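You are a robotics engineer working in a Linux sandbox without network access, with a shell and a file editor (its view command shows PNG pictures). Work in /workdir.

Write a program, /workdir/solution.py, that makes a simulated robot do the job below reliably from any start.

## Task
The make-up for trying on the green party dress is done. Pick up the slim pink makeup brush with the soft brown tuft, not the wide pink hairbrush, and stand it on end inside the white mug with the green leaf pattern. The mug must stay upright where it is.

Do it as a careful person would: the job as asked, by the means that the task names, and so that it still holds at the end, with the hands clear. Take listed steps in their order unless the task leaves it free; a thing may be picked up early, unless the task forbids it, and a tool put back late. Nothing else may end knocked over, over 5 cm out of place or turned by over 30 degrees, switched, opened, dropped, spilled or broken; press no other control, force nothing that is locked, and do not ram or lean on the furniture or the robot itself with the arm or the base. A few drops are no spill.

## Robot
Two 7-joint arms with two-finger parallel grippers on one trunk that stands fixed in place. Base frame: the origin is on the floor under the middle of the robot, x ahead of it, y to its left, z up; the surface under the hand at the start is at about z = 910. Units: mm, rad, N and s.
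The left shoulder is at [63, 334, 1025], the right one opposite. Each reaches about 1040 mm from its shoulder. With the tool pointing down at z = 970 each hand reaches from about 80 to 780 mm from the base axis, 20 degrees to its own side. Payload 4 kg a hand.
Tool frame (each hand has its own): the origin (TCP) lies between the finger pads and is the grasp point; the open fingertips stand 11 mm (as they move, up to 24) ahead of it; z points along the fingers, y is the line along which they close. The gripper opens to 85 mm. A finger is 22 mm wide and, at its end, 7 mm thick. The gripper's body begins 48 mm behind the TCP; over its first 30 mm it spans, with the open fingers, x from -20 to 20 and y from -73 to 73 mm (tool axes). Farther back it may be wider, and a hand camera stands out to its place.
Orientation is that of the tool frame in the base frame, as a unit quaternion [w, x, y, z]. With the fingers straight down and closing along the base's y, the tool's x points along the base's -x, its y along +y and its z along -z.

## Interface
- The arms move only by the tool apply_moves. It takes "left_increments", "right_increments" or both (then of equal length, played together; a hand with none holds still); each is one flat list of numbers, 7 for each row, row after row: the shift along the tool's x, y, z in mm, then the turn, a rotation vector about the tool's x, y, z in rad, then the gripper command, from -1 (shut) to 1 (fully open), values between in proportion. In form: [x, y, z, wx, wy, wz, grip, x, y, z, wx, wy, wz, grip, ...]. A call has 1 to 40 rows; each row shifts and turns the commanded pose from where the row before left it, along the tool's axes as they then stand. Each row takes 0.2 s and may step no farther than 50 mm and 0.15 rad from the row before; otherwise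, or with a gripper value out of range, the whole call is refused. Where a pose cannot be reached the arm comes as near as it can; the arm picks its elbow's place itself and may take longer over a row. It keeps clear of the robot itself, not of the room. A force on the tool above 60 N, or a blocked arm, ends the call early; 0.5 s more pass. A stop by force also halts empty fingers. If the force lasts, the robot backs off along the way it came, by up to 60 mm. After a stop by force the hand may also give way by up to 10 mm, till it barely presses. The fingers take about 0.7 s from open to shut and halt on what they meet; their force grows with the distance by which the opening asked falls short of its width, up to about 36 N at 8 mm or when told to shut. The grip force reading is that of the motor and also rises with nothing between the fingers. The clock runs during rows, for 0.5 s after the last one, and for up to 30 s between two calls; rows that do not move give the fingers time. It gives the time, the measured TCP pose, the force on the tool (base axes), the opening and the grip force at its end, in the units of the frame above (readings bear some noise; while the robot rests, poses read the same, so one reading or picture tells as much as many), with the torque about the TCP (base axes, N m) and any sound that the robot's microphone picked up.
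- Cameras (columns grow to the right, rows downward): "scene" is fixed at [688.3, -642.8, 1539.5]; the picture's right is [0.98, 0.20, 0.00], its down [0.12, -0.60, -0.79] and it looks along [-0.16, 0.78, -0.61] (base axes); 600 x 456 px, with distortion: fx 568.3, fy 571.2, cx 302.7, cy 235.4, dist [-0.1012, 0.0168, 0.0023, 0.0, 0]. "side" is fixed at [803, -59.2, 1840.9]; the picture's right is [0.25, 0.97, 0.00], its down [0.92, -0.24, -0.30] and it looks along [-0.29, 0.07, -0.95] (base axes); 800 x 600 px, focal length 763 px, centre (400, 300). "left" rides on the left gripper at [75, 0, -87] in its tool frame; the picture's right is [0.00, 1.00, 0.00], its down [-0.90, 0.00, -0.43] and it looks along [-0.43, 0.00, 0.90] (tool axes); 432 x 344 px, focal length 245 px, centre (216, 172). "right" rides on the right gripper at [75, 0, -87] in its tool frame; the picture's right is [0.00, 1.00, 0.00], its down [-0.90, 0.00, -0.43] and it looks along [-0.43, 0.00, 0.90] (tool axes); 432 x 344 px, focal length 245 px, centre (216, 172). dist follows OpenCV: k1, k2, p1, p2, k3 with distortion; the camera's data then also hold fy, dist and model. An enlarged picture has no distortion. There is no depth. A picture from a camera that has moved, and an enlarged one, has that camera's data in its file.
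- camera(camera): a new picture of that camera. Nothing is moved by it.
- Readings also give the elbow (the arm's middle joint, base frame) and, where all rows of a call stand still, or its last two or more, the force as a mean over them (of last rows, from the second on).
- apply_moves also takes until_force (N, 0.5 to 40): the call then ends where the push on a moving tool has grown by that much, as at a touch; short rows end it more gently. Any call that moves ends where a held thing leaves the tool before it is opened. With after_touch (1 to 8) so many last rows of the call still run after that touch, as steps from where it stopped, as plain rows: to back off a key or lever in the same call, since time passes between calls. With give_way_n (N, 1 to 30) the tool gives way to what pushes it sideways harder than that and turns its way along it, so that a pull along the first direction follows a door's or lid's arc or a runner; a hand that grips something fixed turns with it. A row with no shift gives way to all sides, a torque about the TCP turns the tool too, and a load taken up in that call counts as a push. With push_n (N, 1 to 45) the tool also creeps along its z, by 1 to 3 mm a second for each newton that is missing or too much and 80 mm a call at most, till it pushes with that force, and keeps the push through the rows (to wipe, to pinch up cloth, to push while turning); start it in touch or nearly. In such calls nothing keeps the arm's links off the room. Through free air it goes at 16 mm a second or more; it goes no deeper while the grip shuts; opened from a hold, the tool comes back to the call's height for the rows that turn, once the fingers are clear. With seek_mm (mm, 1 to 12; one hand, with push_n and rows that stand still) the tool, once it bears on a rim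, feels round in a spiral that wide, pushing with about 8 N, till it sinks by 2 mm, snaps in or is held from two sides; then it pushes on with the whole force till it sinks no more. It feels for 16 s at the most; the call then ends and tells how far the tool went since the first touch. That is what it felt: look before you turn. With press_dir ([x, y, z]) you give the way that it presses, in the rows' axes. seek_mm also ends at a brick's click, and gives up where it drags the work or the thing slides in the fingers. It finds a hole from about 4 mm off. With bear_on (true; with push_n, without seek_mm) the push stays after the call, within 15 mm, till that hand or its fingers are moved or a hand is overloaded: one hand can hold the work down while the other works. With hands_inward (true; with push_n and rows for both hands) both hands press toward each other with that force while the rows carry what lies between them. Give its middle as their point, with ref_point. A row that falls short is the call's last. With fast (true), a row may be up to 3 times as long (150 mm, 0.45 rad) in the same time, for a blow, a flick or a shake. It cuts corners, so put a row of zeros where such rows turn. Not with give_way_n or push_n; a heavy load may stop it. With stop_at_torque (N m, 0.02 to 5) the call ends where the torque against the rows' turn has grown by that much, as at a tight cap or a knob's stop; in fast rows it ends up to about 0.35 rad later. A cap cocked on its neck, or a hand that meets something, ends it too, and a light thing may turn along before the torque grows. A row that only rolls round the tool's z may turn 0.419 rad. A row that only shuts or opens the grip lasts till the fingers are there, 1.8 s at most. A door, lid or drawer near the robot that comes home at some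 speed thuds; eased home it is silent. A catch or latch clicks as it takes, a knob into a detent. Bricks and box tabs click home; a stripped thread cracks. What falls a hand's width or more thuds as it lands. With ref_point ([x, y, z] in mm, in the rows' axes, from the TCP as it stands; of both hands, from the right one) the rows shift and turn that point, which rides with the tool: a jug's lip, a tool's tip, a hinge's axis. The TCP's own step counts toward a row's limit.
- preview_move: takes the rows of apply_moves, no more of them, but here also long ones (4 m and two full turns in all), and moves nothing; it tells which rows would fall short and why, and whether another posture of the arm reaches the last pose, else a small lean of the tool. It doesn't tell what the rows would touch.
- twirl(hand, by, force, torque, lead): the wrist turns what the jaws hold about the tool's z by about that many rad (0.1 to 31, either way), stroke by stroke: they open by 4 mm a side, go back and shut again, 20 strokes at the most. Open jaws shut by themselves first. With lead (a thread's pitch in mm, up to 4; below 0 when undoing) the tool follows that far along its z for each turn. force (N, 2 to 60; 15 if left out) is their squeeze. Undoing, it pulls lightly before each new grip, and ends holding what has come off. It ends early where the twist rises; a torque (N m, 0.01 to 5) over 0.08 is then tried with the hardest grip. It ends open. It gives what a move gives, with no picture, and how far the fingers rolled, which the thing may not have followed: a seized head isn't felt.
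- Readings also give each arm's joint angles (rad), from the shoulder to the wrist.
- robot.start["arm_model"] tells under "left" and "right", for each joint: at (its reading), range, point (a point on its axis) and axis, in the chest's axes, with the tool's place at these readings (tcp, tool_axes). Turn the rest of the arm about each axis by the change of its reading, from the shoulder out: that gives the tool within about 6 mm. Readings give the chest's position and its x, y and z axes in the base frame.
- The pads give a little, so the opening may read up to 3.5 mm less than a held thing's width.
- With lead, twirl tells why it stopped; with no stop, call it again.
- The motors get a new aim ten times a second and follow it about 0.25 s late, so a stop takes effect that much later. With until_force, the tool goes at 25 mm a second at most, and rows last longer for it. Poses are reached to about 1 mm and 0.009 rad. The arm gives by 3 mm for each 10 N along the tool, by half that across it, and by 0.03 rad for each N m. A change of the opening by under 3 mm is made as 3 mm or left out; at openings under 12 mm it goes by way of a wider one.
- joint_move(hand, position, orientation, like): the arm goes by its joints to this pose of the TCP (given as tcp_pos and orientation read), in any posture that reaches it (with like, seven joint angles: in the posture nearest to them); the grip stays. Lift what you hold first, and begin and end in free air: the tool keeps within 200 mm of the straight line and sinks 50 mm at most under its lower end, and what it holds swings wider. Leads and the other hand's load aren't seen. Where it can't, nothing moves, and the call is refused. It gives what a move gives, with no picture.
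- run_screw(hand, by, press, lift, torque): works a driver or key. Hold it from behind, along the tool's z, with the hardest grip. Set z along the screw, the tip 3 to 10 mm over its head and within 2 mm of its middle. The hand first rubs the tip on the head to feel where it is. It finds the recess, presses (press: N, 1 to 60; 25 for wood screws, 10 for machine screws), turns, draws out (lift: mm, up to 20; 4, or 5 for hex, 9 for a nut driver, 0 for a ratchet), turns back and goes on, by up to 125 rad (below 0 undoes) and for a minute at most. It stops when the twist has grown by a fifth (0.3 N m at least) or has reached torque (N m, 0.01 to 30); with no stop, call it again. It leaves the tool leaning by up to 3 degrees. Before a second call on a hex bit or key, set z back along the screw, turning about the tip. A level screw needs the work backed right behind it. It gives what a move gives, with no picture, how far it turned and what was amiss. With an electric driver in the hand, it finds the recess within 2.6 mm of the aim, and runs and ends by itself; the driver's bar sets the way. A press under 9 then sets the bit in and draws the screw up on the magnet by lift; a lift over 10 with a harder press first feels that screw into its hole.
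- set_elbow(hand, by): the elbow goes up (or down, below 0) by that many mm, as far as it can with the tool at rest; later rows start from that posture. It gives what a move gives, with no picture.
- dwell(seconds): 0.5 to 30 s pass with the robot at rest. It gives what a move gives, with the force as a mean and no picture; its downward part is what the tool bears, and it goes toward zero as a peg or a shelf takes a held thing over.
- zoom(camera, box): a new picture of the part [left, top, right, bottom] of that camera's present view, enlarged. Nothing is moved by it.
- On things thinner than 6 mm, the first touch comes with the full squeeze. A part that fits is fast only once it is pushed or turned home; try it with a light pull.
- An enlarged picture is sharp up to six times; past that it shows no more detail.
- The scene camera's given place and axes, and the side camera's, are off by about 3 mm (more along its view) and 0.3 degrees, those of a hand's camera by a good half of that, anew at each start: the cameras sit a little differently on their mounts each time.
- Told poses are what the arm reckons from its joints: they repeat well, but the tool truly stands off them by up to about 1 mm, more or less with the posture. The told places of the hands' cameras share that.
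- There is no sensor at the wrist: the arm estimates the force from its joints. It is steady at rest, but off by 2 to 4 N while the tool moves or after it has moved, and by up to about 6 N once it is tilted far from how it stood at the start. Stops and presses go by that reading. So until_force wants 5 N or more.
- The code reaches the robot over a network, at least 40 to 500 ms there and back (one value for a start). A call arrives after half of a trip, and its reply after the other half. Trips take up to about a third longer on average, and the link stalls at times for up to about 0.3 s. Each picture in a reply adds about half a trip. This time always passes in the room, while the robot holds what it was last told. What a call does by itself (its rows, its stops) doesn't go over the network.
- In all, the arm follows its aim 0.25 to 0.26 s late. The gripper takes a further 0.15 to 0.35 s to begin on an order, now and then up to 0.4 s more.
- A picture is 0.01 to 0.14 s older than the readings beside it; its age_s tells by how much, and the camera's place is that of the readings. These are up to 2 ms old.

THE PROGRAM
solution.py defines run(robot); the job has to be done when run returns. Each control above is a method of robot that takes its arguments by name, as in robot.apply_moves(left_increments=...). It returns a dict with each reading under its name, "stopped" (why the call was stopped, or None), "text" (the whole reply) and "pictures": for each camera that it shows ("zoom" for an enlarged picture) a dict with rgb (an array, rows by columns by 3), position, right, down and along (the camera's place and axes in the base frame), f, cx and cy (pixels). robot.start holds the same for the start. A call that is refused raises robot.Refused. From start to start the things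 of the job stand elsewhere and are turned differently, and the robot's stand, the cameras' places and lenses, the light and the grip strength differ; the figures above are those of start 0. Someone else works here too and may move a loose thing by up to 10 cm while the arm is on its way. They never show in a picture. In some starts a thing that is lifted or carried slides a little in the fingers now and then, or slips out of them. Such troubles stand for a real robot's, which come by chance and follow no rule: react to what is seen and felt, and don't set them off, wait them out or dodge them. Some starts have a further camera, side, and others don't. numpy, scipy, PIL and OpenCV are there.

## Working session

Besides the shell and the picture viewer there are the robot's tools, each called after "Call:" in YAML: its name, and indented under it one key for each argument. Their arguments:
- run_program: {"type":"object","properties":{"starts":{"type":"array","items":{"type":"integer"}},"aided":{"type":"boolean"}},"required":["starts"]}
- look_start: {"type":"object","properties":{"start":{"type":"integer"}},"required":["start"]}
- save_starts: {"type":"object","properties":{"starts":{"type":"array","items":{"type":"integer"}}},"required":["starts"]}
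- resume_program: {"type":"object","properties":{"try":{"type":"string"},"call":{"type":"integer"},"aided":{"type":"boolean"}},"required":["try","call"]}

Start 0 reads:
time_s: 0.0
left_tcp_pos: [357.7, 115.8, 1157.5]
left_orientation: [0.001, 0.002, 1.0, -0.001]
left_contact_force: [0.0, 0.0, 0.0]
left_wrist_torque: [0.0, 0.0, 0.0]
left_gripper_width: 85.0
left_grasp_force: 0.0
left_joint angles: [0.585, 0.127, -0.042, 1.365, 0.005, 1.648, 2.519]
left_elbow: [107.0, 305.1, 1442.0]
right_tcp_pos: [349.2, -139.3, 1187.9]
right_orientation: [0.0, 0.0, 1.0, 0.0]
right_contact_force: [0.0, 0.0, 0.0]
right_wrist_torque: [0.0, 0.0, 0.0]
right_gripper_width: 85.0
right_grasp_force: 0.1
right_joint angles: [0.578, 0.087, -0.003, 1.312, 0.0, 1.742, 2.562]
right_elbow: [94.0, -313.8, 1444.0]
chest position: [0.2, -0.3, 1024.8]
chest axes: [[1.0, -0.0004, 0.0], [0.0004, 1.0, 0.0], [0.0, 0.0, 1.0]]
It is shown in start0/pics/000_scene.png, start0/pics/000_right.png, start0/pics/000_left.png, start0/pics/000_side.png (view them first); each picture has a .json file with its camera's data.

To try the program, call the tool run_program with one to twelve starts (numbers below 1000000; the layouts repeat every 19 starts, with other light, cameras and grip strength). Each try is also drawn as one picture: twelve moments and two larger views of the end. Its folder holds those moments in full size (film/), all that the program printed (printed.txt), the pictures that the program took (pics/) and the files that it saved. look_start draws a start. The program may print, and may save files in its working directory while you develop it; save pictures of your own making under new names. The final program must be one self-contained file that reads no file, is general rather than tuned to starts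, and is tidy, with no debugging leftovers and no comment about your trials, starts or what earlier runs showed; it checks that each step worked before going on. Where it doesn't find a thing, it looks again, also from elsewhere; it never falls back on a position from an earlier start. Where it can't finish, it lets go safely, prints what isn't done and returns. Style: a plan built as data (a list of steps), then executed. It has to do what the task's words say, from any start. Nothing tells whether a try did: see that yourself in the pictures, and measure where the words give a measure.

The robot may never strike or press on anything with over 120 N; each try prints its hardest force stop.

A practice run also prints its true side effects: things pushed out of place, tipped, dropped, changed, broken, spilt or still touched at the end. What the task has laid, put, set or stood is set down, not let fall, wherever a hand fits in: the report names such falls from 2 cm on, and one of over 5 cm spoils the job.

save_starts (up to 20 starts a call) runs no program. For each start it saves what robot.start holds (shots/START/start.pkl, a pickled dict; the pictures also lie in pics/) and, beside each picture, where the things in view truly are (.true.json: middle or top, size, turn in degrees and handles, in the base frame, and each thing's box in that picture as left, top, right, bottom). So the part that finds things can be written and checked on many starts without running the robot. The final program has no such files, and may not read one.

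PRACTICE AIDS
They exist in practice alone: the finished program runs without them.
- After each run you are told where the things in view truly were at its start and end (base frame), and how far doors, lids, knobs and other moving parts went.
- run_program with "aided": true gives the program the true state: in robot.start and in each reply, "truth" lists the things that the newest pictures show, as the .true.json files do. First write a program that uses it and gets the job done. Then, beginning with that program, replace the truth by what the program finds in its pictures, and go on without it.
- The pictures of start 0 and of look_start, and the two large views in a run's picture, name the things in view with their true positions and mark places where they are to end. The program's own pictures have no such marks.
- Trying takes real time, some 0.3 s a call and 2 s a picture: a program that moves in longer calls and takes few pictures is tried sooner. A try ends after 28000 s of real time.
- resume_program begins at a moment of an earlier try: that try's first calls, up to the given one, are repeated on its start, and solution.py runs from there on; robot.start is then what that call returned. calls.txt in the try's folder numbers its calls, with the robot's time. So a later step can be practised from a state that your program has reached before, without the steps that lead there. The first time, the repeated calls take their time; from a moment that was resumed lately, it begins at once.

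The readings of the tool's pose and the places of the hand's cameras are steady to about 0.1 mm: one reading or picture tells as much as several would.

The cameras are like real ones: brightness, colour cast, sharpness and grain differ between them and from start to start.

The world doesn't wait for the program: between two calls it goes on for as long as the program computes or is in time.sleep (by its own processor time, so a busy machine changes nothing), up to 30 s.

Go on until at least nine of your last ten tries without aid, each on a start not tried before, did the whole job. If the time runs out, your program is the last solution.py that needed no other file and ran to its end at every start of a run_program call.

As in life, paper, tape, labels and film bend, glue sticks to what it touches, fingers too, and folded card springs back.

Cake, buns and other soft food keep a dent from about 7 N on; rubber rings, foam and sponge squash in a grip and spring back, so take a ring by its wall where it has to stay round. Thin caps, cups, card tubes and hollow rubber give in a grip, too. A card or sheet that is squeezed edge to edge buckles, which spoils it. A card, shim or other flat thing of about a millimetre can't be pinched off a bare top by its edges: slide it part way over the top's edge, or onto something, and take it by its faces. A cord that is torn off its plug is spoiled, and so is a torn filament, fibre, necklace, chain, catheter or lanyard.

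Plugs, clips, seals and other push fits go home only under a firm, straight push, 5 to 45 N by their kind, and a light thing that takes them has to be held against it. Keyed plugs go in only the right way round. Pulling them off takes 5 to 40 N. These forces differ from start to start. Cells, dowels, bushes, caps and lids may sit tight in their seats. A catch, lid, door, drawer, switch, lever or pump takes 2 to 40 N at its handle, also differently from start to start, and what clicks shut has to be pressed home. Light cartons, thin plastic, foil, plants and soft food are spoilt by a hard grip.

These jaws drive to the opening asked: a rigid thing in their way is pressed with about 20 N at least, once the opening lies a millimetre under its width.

```bash
cd /workdir; ls -laR . | head -50; cat start0/pics/*.json; nproc; python3 -c "import cv2, scipy, numpy; print(cv2.__version__, scipy.__version__, numpy.__version__)"; pip list 2>/dev/null
```

```text
.:
total 16
drwxr-xr-x  4 agent agent 4096 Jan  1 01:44 .
drwxr-xr-x 22 root  root  4096 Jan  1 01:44 ..
drwxr-xr-x  2 agent agent 4096 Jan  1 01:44 pics
drwxr-xr-x  3 agent agent 4096 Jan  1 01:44 start0

./pics:
total 8
drwxr-xr-x 2 agent agent 4096 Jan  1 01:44 .
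drwxr-xr-x 4 agent agent 4096 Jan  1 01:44 ..

./start0:
total 12
drwxr-xr-x 3 agent agent 4096 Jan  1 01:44 .
drwxr-xr-x 4 agent agent 4096 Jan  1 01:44 ..
drwxr-xr-x 2 agent agent 4096 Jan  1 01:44 pics

./start0/pics:
total 1344
drwxr-xr-x 2 agent agent   4096 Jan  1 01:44 .
drwxr-xr-x 3 agent agent   4096 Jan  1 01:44 ..
-rw-r--r-- 1 agent agent    193 Jan  1  1970 000_left.json
-rw-r--r-- 1 agent agent 221802 Jan  1  1970 000_left.png
-rw-r--r-- 1 agent agent    195 Jan  1  1970 000_right.json
-rw-r--r-- 1 agent agent 208497 Jan  1  1970 000_right.png
-rw-r--r-- 1 agent agent    271 Jan  1  1970 000_scene.json
-rw-r--r-- 1 agent agent 365560 Jan  1  1970 000_scene.png
-rw-r--r-- 1 agent agent    195 Jan  1  1970 000_side.json
-rw-r--r-- 1 agent agent 547105 Jan  1  1970 000_side.png
{"position": [282.2, 116.9, 1244.2], "right": [0.0062, 1.0, -0.003], "down": [0.9026, -0.0042, 0.4304], "along": [0.4304, -0.0054, -0.9026], "f": 244.9, "cx": 216.0, "cy": 172.0, "age_s": 0.04}{"position": [274.3, -139.8, 1273.5], "right": [0.0035, 1.0, -0.0016], "down": [0.9032, -0.0025, 0.4293], "along": [0.4293, -0.003, -0.9032], "f": 244.9, "cx": 216.0, "cy": 172.0, "age_s": 0.045}{"position": [688.3, -642.8, 1539.5], "right": [0.9796, 0.2009, 0.0], "down": [0.1226, -0.5976, -0.7924], "along": [-0.1592, 0.7762, -0.6101], "f": 568.3, "cx": 302.7, "cy": 235.4, "fy": 571.2, "dist": [-0.1012, 0.0168, 0.0023, 0.0, 0], "model": "radial", "age_s": 0.033}{"position": [803.0, -59.2, 1840.9], "right": [0.2503, 0.9682, 0.0], "down": [0.9241, -0.2389, -0.2984], "along": [-0.2889, 0.0747, -0.9545], "f": 763.0, "cx": 400.0, "cy": 300.0, "age_s": 0.031}2
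4.12.0 1.16.1 2.3.5
```

View /workdir/start0/pics/000_scene.png

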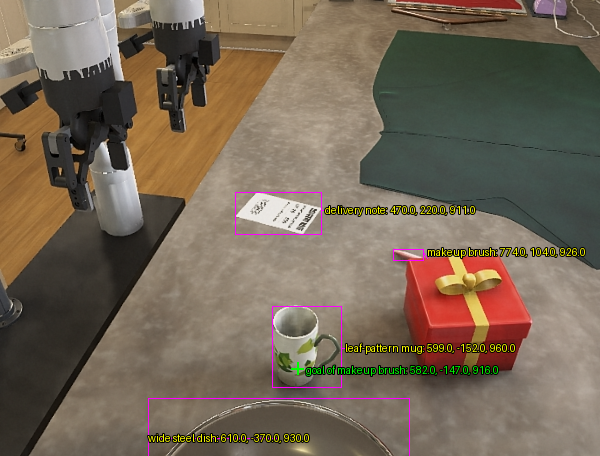

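View /workdir/start0/pics/000_side.png

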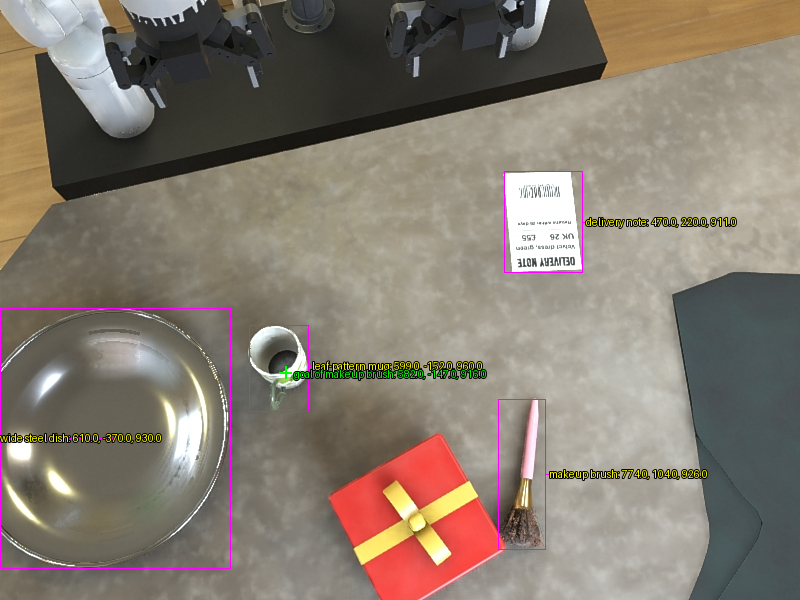

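View /workdir/start0/pics/000_left.png

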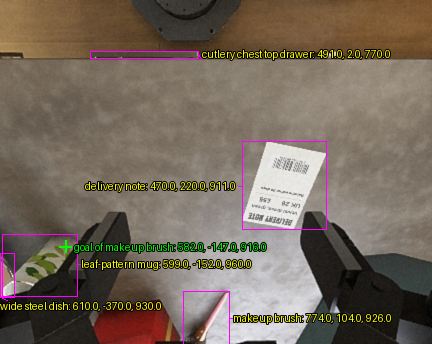

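View /workdir/start0/pics/000_right.png

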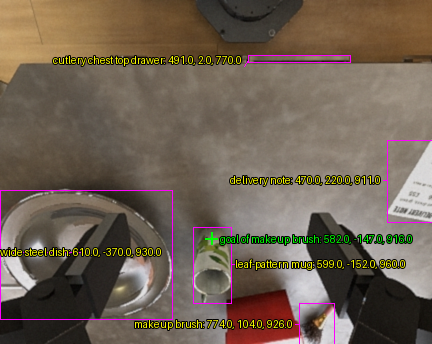

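Call:
save_starts:
  starts: [0,1,2,3,4,5,6,7,8,9,10,11,12,13,14,15,16,17,18,19]

```text
shots/0: start.pkl, pics/000_scene.true.json, pics/000_right.true.json, pics/000_left.true.json, pics/000_side.true.json
shots/1: start.pkl, pics/000_scene.true.json, pics/000_right.true.json, pics/000_left.true.json, pics/000_side.true.json
shots/2: start.pkl, pics/000_scene.true.json, pics/000_right.true.json, pics/000_left.true.json, pics/000_side.true.json
shots/3: start.pkl, pics/000_scene.true.json, pics/000_right.true.json, pics/000_left.true.json, pics/000_side.true.json
shots/4: start.pkl, pics/000_scene.true.json, pics/000_right.true.json, pics/000_left.true.json, pics/000_side.true.json
shots/5: start.pkl, pics/000_scene.true.json, pics/000_right.true.json, pics/000_left.true.json, pics/000_side.true.json
shots/6: start.pkl, pics/000_scene.true.json, pics/000_right.true.json, pics/000_left.true.json, pics/000_side.true.json
shots/7: start.pkl, pics/000_scene.true.json, pics/000_right.true.json, pics/000_left.true.json, pics/000_side.true.json
shots/8: start.pkl, pics/000_scene.true.json, pics/000_right.true.json, pics/000_left.true.json, pics/000_side.true.json
shots/9: start.pkl, pics/000_scene.true.json, pics/000_right.true.json, pics/000_left.true.json, pics/000_side.true.json
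shots/10: start.pkl, pics/000_scene.true.json, pics/000_right.true.json, pics/000_left.true.json, pics/000_side.true.json
shots/11: start.pkl, pics/000_scene.true.json, pics/000_right.true.json, pics/000_left.true.json, pics/000_side.true.json
shots/12: start.pkl, pics/000_scene.true.json, pics/000_right.true.json, pics/000_left.true.json, pics/000_side.true.json
shots/13: start.pkl, pics/000_scene.true.json, pics/000_right.true.json, pics/000_left.true.json, pics/000_side.true.json
shots/14: start.pkl, pics/000_scene.true.json, pics/000_right.true.json, pics/000_left.true.json, pics/000_side.true.json
shots/15: start.pkl, pics/000_scene.true.json, pics/000_right.true.json, pics/000_left.true.json, pics/000_side.true.json
shots/16: start.pkl, pics/000_scene.true.json, pics/000_right.true.json, pics/000_left.true.json, pics/000_side.true.json
shots/17: start.pkl, pics/000_scene.true.json, pics/000_right.true.json, pics/000_left.true.json, pics/000_side.true.json
shots/18: start.pkl, pics/000_scene.true.json, pics/000_right.true.json, pics/000_left.true.json, pics/000_side.true.json
shots/19: start.pkl, pics/000_scene.true.json, pics/000_right.true.json, pics/000_left.true.json, pics/000_side.true.json
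```

```bash
cd /workdir; ls shots/0 shots/0/pics; cat shots/0/pics/000_side.true.json; python3 -c "
import pickle
s=pickle.load(open('shots/0/start.pkl','rb'))
for k,v in s.items():
    if k=='pictures':
        for c,p in v.items(): print(c,{a:(b if a!='rgb' else b.shape) for a,b in p.items()})
    else: print(k,repr(v))
"
```

```text
shots/0:
pics
start.pkl

shots/0/pics:
000_left.json
000_left.png
000_left.true.json
000_right.json
000_right.png
000_right.true.json
000_scene.json
000_scene.png
000_scene.true.json
000_side.json
000_side.png
000_side.true.json
{"time_s": 0.0, "things": [{"name": "makeup brush", "centre": [774.0, 104.0, 926.0], "size": [173.0, 31.0, 31.0], "yaw": -24.0, "tilt": 0, "foot_top_z": [910.0, 941.0], "box": [498, 399, 545, 549]}, {"name": "leaf mug", "top": [582.0, -147.0, 916.0], "size": [33.0, 33.0], "yaw": -15.0}, {"name": "delivery note", "centre": [470.0, 220.0, 911.0], "corners": [[529.0, 161.0, 910.0], [548.0, 249.0, 910.0], [411.0, 278.0, 910.0], [392.0, 190.0, 910.0]], "top_z": 911.0, "own_corners": [[411.0, 278.0, 910.0], [392.0, 190.0, 910.0], [529.0, 161.0, 910.0], [548.0, 249.0, 910.0]], "lies_open": 1.0, "box": [504, 171, 582, 272]}, {"name": "leaf-pattern mug", "centre": [599.0, -152.0, 960.0], "size": [94.0, 57.0, 100.0], "yaw": -15.0, "tilt": 0, "foot_top_z": [910.0, 1010.0], "box": [249, 325, 308, 411]}, {"name": "cutlery chest top drawer", "centre": [491.0, 2.0, 770.0], "handles": [[280.0, 3.0, 798.0]], "moves": "slides", "axis": [-1.0, 0.0, 0.0], "now": 0.0, "shut_open": [0.0, 400.0]}, {"name": "wide steel dish", "centre": [610.0, -370.0, 930.0], "size": [296.0, 289.0, 39.0], "yaw": 180.0, "tilt": 0, "foot_top_z": [910.0, 949.0], "box": [0, 308, 230, 568]}]}stopped None
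text 'time_s: 0.0\nleft_tcp_pos: [357.7, 115.8, 1157.5]\nleft_orientation: [0.001, 0.002, 1.0, -0.001]\nleft_contact_force: [0.0, 0.0, 0.0]\nleft_wrist_torque: [0.0, 0.0, 0.0]\nleft_gripper_width: 85.0\nleft_grasp_force: 0.0\nleft_joint angles: [0.585, 0.127, -0.042, 1.365, 0.005, 1.648, 2.519]\nleft_elbow: [107.0, 305.1, 1442.0]\nright_tcp_pos: [349.2, -139.3, 1187.9]\nright_orientation: [0.0, 0.0, 1.0, 0.0]\nright_contact_force: [0.0, 0.0, 0.0]\nright_wrist_torque: [0.0, 0.0, 0.0]\nright_gripper_width: 85.0\nright_grasp_force: 0.1\nright_joint angles: [0.578, 0.087, -0.003, 1.312, 0.0, 1.742, 2.562]\nright_elbow: [94.0, -313.8, 1444.0]\nchest position: [0.2, -0.3, 1024.8]\nchest axes: [[1.0, -0.0004, 0.0], [0.0004, 1.0, 0.0], [0.0, 0.0, 1.0]]'
time_s 0.0
left_tcp_pos [357.7, 115.8, 1157.5]
left_orientation [0.001, 0.002, 1.0, -0.001]
left_contact_force [0.0, 0.0, 0.0]
left_wrist_torque [0.0, 0.0, 0.0]
left_gripper_width 85.0
left_grasp_force 0.0
left_joint angles [0.585, 0.127, -0.042, 1.365, 0.005, 1.648, 2.519]
left_elbow [107.0, 305.1, 1442.0]
right_tcp_pos [349.2, -139.3, 1187.9]
right_orientation [0.0, 0.0, 1.0, 0.0]
right_contact_force [0.0, 0.0, 0.0]
right_wrist_torque [0.0, 0.0, 0.0]
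right_gripper_width 85.0
right_grasp_force 0.1
right_joint angles [0.578, 0.087, -0.003, 1.312, 0.0, 1.742, 2.562]
right_elbow [94.0, -313.8, 1444.0]
chest position [0.2, -0.3, 1024.8]
chest axes [[1.0, -0.0004, 0.0], [0.0004, 1.0, 0.0], [0.0, 0.0, 1.0]]
scene {'position': array([ 688.3, -642.8, 1539.5]), 'right': array([0.9796, 0.2009, 0.    ]), 'down': array([ 0.1226, -0.5976, -0.7924]), 'along': array([-0.1592,  0.7762, -0.6101]), 'f': 568.3, 'cx': 302.7, 'cy': 235.4, 'fy': 571.2, 'dist': array([-0.1012,  0.0168,  0.0023,  0.    ,  0.    ]), 'model': 'radial', 'age_s': 0.033, 'rgb': (456, 600, 3)}
right {'position': array([ 274.3, -139.8, 1273.5]), 'right': array([ 0.0035,  1.    , -0.0016]), 'down': array([ 0.9032, -0.0025,  0.4293]), 'along': array([ 0.4293, -0.003 , -0.9032]), 'f': 244.9, 'cx': 216.0, 'cy': 172.0, 'age_s': 0.045, 'rgb': (344, 432, 3)}
left {'position': array([ 282.2,  116.9, 1244.2]), 'right': array([ 0.0062,  1.    , -0.003 ]), 'down': array([ 0.9026, -0.0042,  0.4304]), 'along': array([ 0.4304, -0.0054, -0.9026]), 'f': 244.9, 'cx': 216.0, 'cy': 172.0, 'age_s': 0.04, 'rgb': (344, 432, 3)}
side {'position': array([ 803. ,  -59.2, 1840.9]), 'right': array([0.2503, 0.9682, 0.    ]), 'down': array([ 0.9241, -0.2389, -0.2984]), 'along': array([-0.2889,  0.0747, -0.9545]), 'f': 763.0, 'cx': 400.0, 'cy': 300.0, 'age_s': 0.031, 'rgb': (600, 800, 3)}
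arm_model {'left': {'at': [0.58469, 0.12654, -0.04206, 1.36555, 0.00489, 1.64759, 2.51868], 'range': [[-3.05433, 3.05433], [-2.19911, 2.19911], [-3.05433, 3.05433], [0.03491, 2.53073], [-3.05433, 3.05433], [-2.04204, 2.04204], [-3.05433, 3.05433]], 'point': [[60.0, 330.0, -128.4], [63.0, 334.5, 0.0], [88.6, 325.1, 208.7], [107.0, 305.3, 417.4], [271.7, 178.4, 433.9], [357.2, 116.4, 442.2], [357.3, 116.0, 274.7]], 'axis': [[0.0, 0.0, -1.0], [0.5519, 0.8339, 0.0], [0.1052, -0.0697, 0.992], [0.5862, 0.8101, -0.0053], [0.8079, -0.5841, 0.0787], [0.5859, 0.8104, -0.0005], [0.0013, -0.0015, -1.0]], 'slides': [False, False, False, False, False, False, False], 'tcp': [357.4, 115.8, 132.7], 'tool_axes': [[-1.0, 0.0032, -0.0013], [0.0032, 1.0, -0.0015], [0.0013, -0.0015, -1.0]]}, 'right': {'at': [0.57683, 0.08796, -0.00262, 1.31214, 0.00017, 1.74201, 2.56179], 'range': [[-3.05433, 3.05433], [-2.19911, 2.19911], [-3.05433, 3.05433], [0.03491, 2.53073], [-3.05433, 3.05433], [-2.04204, 2.04204], [-3.05433, 3.05433]], 'point': [[60.0, -330.0, -128.4], [62.9, -334.5, 0.0], [81.9, -329.8, 209.6], [93.9, -314.3, 419.1], [262.3, -196.5, 454.5], [349.5, -139.2, 472.5], [349.4, -139.1, 305.1]], 'axis': [[0.0, 0.0, 1.0], [-0.5454, 0.8382, 0.0], [-0.0737, -0.0479, -0.9961], [-0.5476, 0.8367, 0.0002], [-0.8246, -0.5396, -0.1699], [-0.5476, 0.8368, 0.0], [0.0004, 0.0003, 1.0]], 'slides': [False, False, False, False, False, False, False], 'tcp': [349.3, -139.2, 163.0], 'tool_axes': [[-1.0, 0.0003, 0.0004], [0.0003, 1.0, -0.0003], [-0.0004, -0.0003, -1.0]]}}
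```

```bash
cd /workdir; cat > tab.py <<'E'
import pickle,json,glob,sys
import numpy as np
for i in range(20):
    s=pickle.load(open(f'shots/{i}/start.pkl','rb'))
    th={}
    for f in glob.glob(f'shots/{i}/pics/*.true.json'):
        for t in json.load(open(f))['things']: th.setdefault(t['name'],t)
    print(i, list(s['pictures']), s['left_tcp_pos'], s['right_tcp_pos'], s['chest position'])
    for n,t in th.items():
        print('    ',n,t.get('centre',t.get('top')),t.get('size'),t.get('yaw'),t.get('foot_top_z'))
E
python3 tab.py
cat > mont.py <<'E'
import cv2,numpy as np,sys,os
for cam,cols,per in (('scene',3,9),('side',3,6)):
    ims=[]
    for i in range(20):
        p=f'shots/{i}/pics/000_{cam}.png'
        if os.path.exists(p):
            im=cv2.imread(p); cv2.putText(im,str(i),(5,30),0,1,(0,255,255),2); ims.append(im)
    for k in range(0,len(ims),per):
        g=ims[k:k+per]
        H=max(a.shape[0] for a in g);W=max(a.shape[1] for a in g)
        g=[cv2.copyMakeBorder(a,0,H-a.shape[0],0,W-a.shape[1],0) for a in g]
        while len(g)%cols: g.append(np.zeros_like(g[0]))
        cv2.imwrite(f'm_{cam}_{k//per}.png',np.vstack([np.hstack(g[r:r+cols]) for r in range(0,len(g),cols)]))
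E
python3 mont.py; ls
```

```text
0 ['scene', 'right', 'left', 'side'] [357.7, 115.8, 1157.5] [349.2, -139.3, 1187.9] [0.2, -0.3, 1024.8]
     makeup brush [774.0, 104.0, 926.0] [173.0, 31.0, 31.0] -24.0 [910.0, 941.0]
     leaf mug [582.0, -147.0, 916.0] [33.0, 33.0] -15.0 None
     delivery note [470.0, 220.0, 911.0] None None None
     leaf-pattern mug [599.0, -152.0, 960.0] [94.0, 57.0, 100.0] -15.0 [910.0, 1010.0]
     cutlery chest top drawer [491.0, 2.0, 770.0] None None None
     wide steel dish [610.0, -370.0, 930.0] [296.0, 289.0, 39.0] 180.0 [910.0, 949.0]
1 ['scene', 'right', 'left', 'side'] [447.9, 104.1, 1107.2] [325.2, -189.0, 1210.9] [-0.1, 0.1, 1024.8]
     makeup brush [349.0, 40.0, 926.0] [173.0, 31.0, 31.0] 168.0 [910.0, 941.0]
     leaf mug [404.0, -119.0, 916.0] [33.0, 33.0] 32.0 None
     delivery note [420.0, 270.0, 911.0] None None None
     leaf-pattern mug [419.0, -110.0, 960.0] [94.0, 57.0, 100.0] 32.0 [910.0, 1010.0]
     gift box lid [750.0, 10.0, 1007.0] [139.0, 139.0, 52.0] -165.0 [981.0, 1033.0]
     cutlery chest top drawer [441.0, 52.0, 770.0] None None None
     gift box [750.0, 10.0, 958.0] [131.0, 131.0, 97.0] -165.0 [910.0, 1007.0]
     wide steel dish [560.0, -320.0, 930.0] [296.0, 289.0, 39.0] 180.0 [910.0, 949.0]
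2 ['scene', 'right', 'left', 'side'] [340.2, 161.3, 1186.6] [411.2, -205.9, 1107.3] [0.1, 0.2, 1025.0]
     makeup brush [522.0, 120.0, 926.0] [173.0, 31.0, 31.0] -160.0 [910.0, 941.0]
     leaf mug [515.0, -98.0, 916.0] [33.0, 33.0] -3.0 None
     leaf-pattern mug [533.0, -99.0, 960.0] [94.0, 57.0, 100.0] -3.0 [910.0, 1010.0]
     wide steel dish [610.0, -320.0, 930.0] [296.0, 289.0, 39.0] 180.0 [910.0, 949.0]
     delivery note [470.0, 270.0, 911.0] None None None
     cutlery chest top drawer [491.0, 52.0, 770.0] None None None
3 ['scene', 'right', 'left', 'side'] [447.1, 106.6, 1106.8] [419.4, -188.1, 1160.9] [-0.1, -0.0, 1024.8]
     makeup brush [369.0, -67.0, 926.0] [173.0, 31.0, 31.0] -112.0 [910.0, 941.0]
     leaf mug [540.0, -4.0, 916.0] [33.0, 33.0] 63.0 None
     leaf-pattern mug [548.0, 12.0, 960.0] [94.0, 57.0, 100.0] 63.0 [910.0, 1010.0]
     delivery note [370.0, 270.0, 911.0] None None None
     wide steel dish [510.0, -320.0, 930.0] [296.0, 289.0, 39.0] 180.0 [910.0, 949.0]
     gift box lid [700.0, 10.0, 1007.0] [139.0, 139.0, 52.0] -165.0 [981.0, 1033.0]
     gift box [700.0, 10.0, 958.0] [131.0, 131.0, 97.0] -165.0 [910.0, 1007.0]
     cutlery chest top drawer [391.0, 52.0, 770.0] None None None
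4 ['scene', 'right', 'left', 'side'] [417.4, 193.0, 1107.3] [441.5, -126.5, 1107.4] [-0.0, 0.1, 1024.8]
     makeup brush [431.0, 113.0, 926.0] [173.0, 31.0, 31.0] 165.0 [910.0, 941.0]
     leaf mug [388.0, -101.0, 916.0] [33.0, 33.0] 163.0 None
     leaf-pattern mug [371.0, -96.0, 960.0] [94.0, 57.0, 100.0] 163.0 [910.0, 1010.0]
     delivery note [420.0, 270.0, 911.0] None None None
     wide steel dish [560.0, -320.0, 930.0] [296.0, 289.0, 39.0] 180.0 [910.0, 949.0]
     gift box lid [750.0, 10.0, 1007.0] [139.0, 139.0, 52.0] -165.0 [981.0, 1033.0]
     cutlery chest top drawer [441.0, 52.0, 770.0] None None None
     gift box [750.0, 10.0, 958.0] [131.0, 131.0, 97.0] -165.0 [910.0, 1007.0]
5 ['scene', 'right', 'left', 'side'] [448.6, 100.8, 1106.9] [315.5, -206.0, 1213.9] [-0.1, 0.1, 1024.6]
     makeup brush [306.0, -55.0, 926.0] [173.0, 31.0, 31.0] -4.0 [910.0, 941.0]
     leaf mug [434.0, -130.0, 916.0] [33.0, 33.0] 169.0 None
     delivery note [370.0, 270.0, 911.0] None None None
     leaf-pattern mug [416.0, -127.0, 960.0] [94.0, 57.0, 100.0] 169.0 [910.0, 1010.0]
     gift box lid [700.0, 10.0, 1007.0] [139.0, 139.0, 52.0] -165.0 [981.0, 1033.0]
     gift box [700.0, 10.0, 958.0] [131.0, 131.0, 97.0] -165.0 [910.0, 1007.0]
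     cutlery chest top drawer [391.0, 52.0, 770.0] None None None
     wide steel dish [510.0, -320.0, 930.0] [296.0, 289.0, 39.0] 180.0 [910.0, 949.0]
6 ['scene', 'right', 'left', 'side'] [344.0, 152.9, 1168.0] [442.3, -125.0, 1132.4] [0.1, 0.2, 1024.8]
     makeup brush [592.0, 97.0, 926.0] [173.0, 31.0, 31.0] 159.0 [910.0, 941.0]
     leaf mug [385.0, -14.0, 916.0] [33.0, 33.0] -113.0 None
     leaf-pattern mug [378.0, -31.0, 960.0] [94.0, 57.0, 100.0] -113.0 [910.0, 1010.0]
     delivery note [470.0, 270.0, 911.0] None None None
     wide steel dish [610.0, -320.0, 930.0] [296.0, 289.0, 39.0] 180.0 [910.0, 949.0]
     gift box lid [800.0, 10.0, 1007.0] [139.0, 139.0, 52.0] -165.0 [981.0, 1033.0]
     cutlery chest top drawer [491.0, 52.0, 770.0] None None None
     gift box [800.0, 10.0, 958.0] [131.0, 131.0, 97.0] -165.0 [910.0, 1007.0]
7 ['scene', 'right', 'left', 'side'] [450.0, 93.8, 1107.0] [395.6, -235.3, 1147.7] [-0.0, 0.2, 1024.6]
     makeup brush [359.0, 36.0, 926.0] [173.0, 31.0, 31.0] 82.0 [910.0, 941.0]
     leaf mug [363.0, -218.0, 916.0] [33.0, 33.0] -165.0 None
     leaf-pattern mug [346.0, -223.0, 960.0] [94.0, 57.0, 100.0] -165.0 [910.0, 1010.0]
     delivery note [420.0, 270.0, 911.0] None None None
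     wide steel dish [560.0, -320.0, 930.0] [296.0, 289.0, 39.0] 180.0 [910.0, 949.0]
     gift box lid [750.0, 10.0, 1007.0] [139.0, 139.0, 52.0] -165.0 [981.0, 1033.0]
     cutlery chest top drawer [441.0, 53.0, 770.0] None None None
     gift box [750.0, 10.0, 958.0] [131.0, 131.0, 97.0] -165.0 [910.0, 1007.0]
8 ['scene', 'right', 'left', 'side'] [414.9, 197.7, 1151.6] [350.2, -137.2, 1187.5] [-0.1, 0.1, 1024.7]
     makeup brush [603.0, 11.0, 926.0] [173.0, 31.0, 31.0] -158.0 [910.0, 941.0]
     leaf mug [393.0, -48.0, 916.0] [33.0, 33.0] 121.0 None
     delivery note [470.0, 220.0, 911.0] None None None
     leaf-pattern mug [384.0, -33.0, 960.0] [94.0, 57.0, 100.0] 121.0 [910.0, 1010.0]
     wide steel dish [610.0, -370.0, 930.0] [296.0, 289.0, 39.0] 180.0 [910.0, 949.0]
     cutlery chest top drawer [491.0, 2.0, 770.0] None None None
9 ['scene', 'right', 'left', 'side'] [365.1, 279.8, 1176.2] [368.1, -77.9, 1194.6] [-0.2, -0.0, 1024.9]
     makeup brush [334.0, 219.0, 926.0] [173.0, 31.0, 31.0] -5.0 [910.0, 941.0]
     leaf mug [428.0, -46.0, 916.0] [33.0, 33.0] 58.0 None
     leaf-pattern mug [438.0, -31.0, 960.0] [94.0, 57.0, 100.0] 58.0 [910.0, 1010.0]
     delivery note [370.0, 320.0, 911.0] None None None
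     wide steel dish [510.0, -270.0, 930.0] [296.0, 289.0, 39.0] 180.0 [910.0, 949.0]
     gift box lid [700.0, 60.0, 1007.0] [139.0, 139.0, 52.0] -165.0 [981.0, 1033.0]
     gift box [700.0, 60.0, 958.0] [131.0, 131.0, 97.0] -165.0 [910.0, 1007.0]
     cutlery chest top drawer [391.0, 102.0, 770.0] None None None
10 ['scene', 'right', 'left', 'side'] [340.7, 159.4, 1172.0] [348.6, -141.5, 1166.2] [-0.0, -0.1, 1024.8]
     makeup brush [437.0, 178.0, 926.0] [173.0, 31.0, 31.0] 3.0 [910.0, 941.0]
     leaf mug [459.0, -100.0, 916.0] [33.0, 33.0] 157.0 None
     leaf-pattern mug [442.0, -93.0, 960.0] [94.0, 57.0, 100.0] 157.0 [910.0, 1010.0]
     delivery note [420.0, 270.0, 911.0] None None None
     wide steel dish [560.0, -320.0, 930.0] [296.0, 289.0, 39.0] 180.0 [910.0, 949.0]
11 ['scene', 'right', 'left', 'side'] [542.6, 23.2, 1106.7] [434.2, -467.4, 1142.4] [0.2, 0.1, 1024.9]
     makeup brush [408.0, 56.0, 926.0] [173.0, 31.0, 31.0] 85.0 [910.0, 941.0]
     leaf mug [319.0, -353.0, 916.0] [33.0, 33.0] 177.0 None
     gift box lid [700.0, -40.0, 1007.0] [139.0, 139.0, 52.0] -165.0 [981.0, 1033.0]
     gift box [700.0, -40.0, 958.0] [131.0, 131.0, 97.0] -165.0 [910.0, 1007.0]
     wide steel dish [510.0, -370.0, 930.0] [296.0, 289.0, 39.0] 180.0 [910.0, 949.0]
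     leaf-pattern mug [301.0, -352.0, 960.0] [94.0, 57.0, 100.0] 177.0 [910.0, 1010.0]
     delivery note [370.0, 220.0, 911.0] None None None
     cutlery chest top drawer [391.0, 2.0, 770.0] None None None
12 ['scene', 'right', 'left', 'side'] [445.9, 114.1, 1135.4] [298.9, -228.4, 1223.4] [-0.0, -0.2, 1024.9]
     makeup brush [404.0, -9.0, 926.0] [173.0, 31.0, 31.0] -36.0 [910.0, 941.0]
     leaf mug [469.0, -160.0, 916.0] [33.0, 33.0] 42.0 None
     delivery note [370.0, 220.0, 911.0] None None None
     gift box lid [700.0, -40.0, 1007.0] [139.0, 139.0, 52.0] -165.0 [981.0, 1033.0]
     leaf-pattern mug [482.0, -148.0, 960.0] [94.0, 57.0, 100.0] 42.0 [910.0, 1010.0]
     gift box [700.0, -40.0, 958.0] [131.0, 131.0, 97.0] -165.0 [910.0, 1007.0]
     cutlery chest top drawer [391.0, 2.0, 770.0] None None None
     wide steel dish [510.0, -370.0, 930.0] [296.0, 289.0, 39.0] 180.0 [910.0, 949.0]
13 ['scene', 'right', 'left', 'side'] [455.4, 70.4, 1107.3] [368.3, -276.0, 1186.1] [0.0, -0.0, 1024.8]
     makeup brush [505.0, 36.0, 926.0] [173.0, 31.0, 31.0] 125.0 [910.0, 941.0]
     leaf mug [334.0, -246.0, 916.0] [33.0, 33.0] 126.0 None
     leaf-pattern mug [323.0, -232.0, 960.0] [94.0, 57.0, 100.0] 126.0 [910.0, 1010.0]
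     delivery note [470.0, 270.0, 911.0] None None None
     cutlery chest top drawer [491.0, 52.0, 770.0] None None None
     wide steel dish [610.0, -320.0, 930.0] [296.0, 289.0, 39.0] 180.0 [910.0, 949.0]
     gift box lid [800.0, 10.0, 1007.0] [139.0, 139.0, 52.0] -165.0 [981.0, 1033.0]
     gift box [800.0, 10.0, 958.0] [131.0, 131.0, 97.0] -165.0 [910.0, 1007.0]
14 ['scene', 'right', 'left', 'side'] [360.2, 108.3, 1190.2] [387.7, -246.7, 1151.5] [0.2, 0.0, 1024.9]
     makeup brush [370.0, 43.0, 926.0] [173.0, 31.0, 31.0] 158.0 [910.0, 941.0]
     leaf mug [287.0, -124.0, 916.0] [33.0, 33.0] 104.0 None
     leaf-pattern mug [283.0, -106.0, 960.0] [94.0, 57.0, 100.0] 104.0 [910.0, 1010.0]
     wide steel dish [560.0, -270.0, 930.0] [296.0, 289.0, 39.0] 180.0 [910.0, 949.0]
     delivery note [420.0, 320.0, 911.0] None None None
     cutlery chest top drawer [441.0, 103.0, 770.0] None None None
     gift box lid [750.0, 60.0, 1007.0] [139.0, 139.0, 52.0] -165.0 [981.0, 1033.0]
15 ['scene', 'right', 'left', 'side'] [445.6, 112.7, 1106.4] [409.4, -209.0, 1130.1] [-0.0, 0.1, 1024.9]
     makeup brush [318.0, 32.0, 926.0] [173.0, 31.0, 31.0] -21.0 [910.0, 941.0]
     leaf mug [604.0, -136.0, 916.0] [33.0, 33.0] 75.0 None
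     delivery note [420.0, 220.0, 911.0] None None None
     leaf-pattern mug [609.0, -119.0, 960.0] [94.0, 57.0, 100.0] 75.0 [910.0, 1010.0]
     wide steel dish [560.0, -370.0, 930.0] [296.0, 289.0, 39.0] 180.0 [910.0, 949.0]
     cutlery chest top drawer [441.0, 2.0, 770.0] None None None
     gift box lid [750.0, -40.0, 1007.0] [139.0, 139.0, 52.0] -165.0 [981.0, 1033.0]
     gift box [750.0, -40.0, 958.0] [131.0, 131.0, 97.0] -165.0 [910.0, 1007.0]
16 ['scene', 'right', 'left', 'side'] [430.7, 160.8, 1141.2] [426.5, -172.2, 1107.7] [-0.1, -0.0, 1024.9]
     makeup brush [362.0, -45.0, 926.0] [173.0, 31.0, 31.0] -23.0 [910.0, 941.0]
     leaf mug [416.0, 77.0, 916.0] [33.0, 33.0] -24.0 None
     leaf-pattern mug [433.0, 70.0, 960.0] [94.0, 57.0, 100.0] -24.0 [910.0, 1010.0]
     wide steel dish [510.0, -270.0, 930.0] [296.0, 289.0, 39.0] 180.0 [910.0, 949.0]
     delivery note [370.0, 320.0, 911.0] None None None
     gift box lid [700.0, 60.0, 1007.0] [139.0, 139.0, 52.0] -165.0 [981.0, 1033.0]
     gift box [700.0, 60.0, 958.0] [131.0, 131.0, 97.0] -165.0 [910.0, 1007.0]
     cutlery chest top drawer [391.0, 103.0, 770.0] None None None
17 ['scene', 'right', 'left', 'side'] [397.9, 230.5, 1162.2] [452.7, -80.7, 1107.0] [-0.2, -0.0, 1024.9]
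     makeup brush [327.0, 119.0, 926.0] [173.0, 31.0, 31.0] 109.0 [910.0, 941.0]
     leaf mug [612.0, 5.0, 916.0] [33.0, 33.0] -57.0 None
     leaf-pattern mug [622.0, -10.0, 960.0] [94.0, 57.0, 100.0] -57.0 [910.0, 1010.0]
     delivery note [470.0, 270.0, 911.0] None None None
     wide steel dish [610.0, -320.0, 930.0] [296.0, 289.0, 39.0] 180.0 [910.0, 949.0]
     cutlery chest top drawer [491.0, 53.0, 770.0] None None None
     gift box lid [800.0, 10.0, 1007.0] [139.0, 139.0, 52.0] -165.0 [981.0, 1033.0]
     gift box [800.0, 10.0, 958.0] [131.0, 131.0, 97.0] -165.0 [910.0, 1007.0]
18 ['scene', 'right', 'left', 'side'] [347.9, 144.3, 1208.1] [354.8, -125.3, 1177.9] [0.1, 0.0, 1024.9]
     makeup brush [423.0, 120.0, 926.0] [173.0, 31.0, 31.0] -109.0 [910.0, 941.0]
     leaf mug [296.0, -40.0, 916.0] [33.0, 33.0] -119.0 None
     leaf-pattern mug [287.0, -56.0, 960.0] [94.0, 57.0, 100.0] -119.0 [910.0, 1010.0]
     delivery note [420.0, 270.0, 911.0] None None None
     wide steel dish [560.0, -320.0, 930.0] [296.0, 289.0, 39.0] 180.0 [910.0, 949.0]
19 ['scene', 'right', 'left', 'side'] [425.9, 174.4, 1106.9] [396.9, -233.0, 1165.0] [0.0, -0.2, 1024.8]
     makeup brush [774.0, 104.0, 926.0] [173.0, 31.0, 31.0] -24.0 [910.0, 941.0]
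     leaf mug [582.0, -147.0, 916.0] [33.0, 33.0] -15.0 None
     delivery note [470.0, 220.0, 911.0] None None None
     leaf-pattern mug [599.0, -152.0, 960.0] [94.0, 57.0, 100.0] -15.0 [910.0, 1010.0]
     wide steel dish [610.0, -370.0, 930.0] [296.0, 289.0, 39.0] 180.0 [910.0, 949.0]
     gift box lid [800.0, -40.0, 1007.0] [139.0, 139.0, 52.0] -165.0 [981.0, 1033.0]
m_scene_0.png
m_scene_1.png
m_scene_2.png
m_side_0.png
m_side_1.png
m_side_2.png
m_side_3.png
mont.py
pics
shots
start0
tab.py
```

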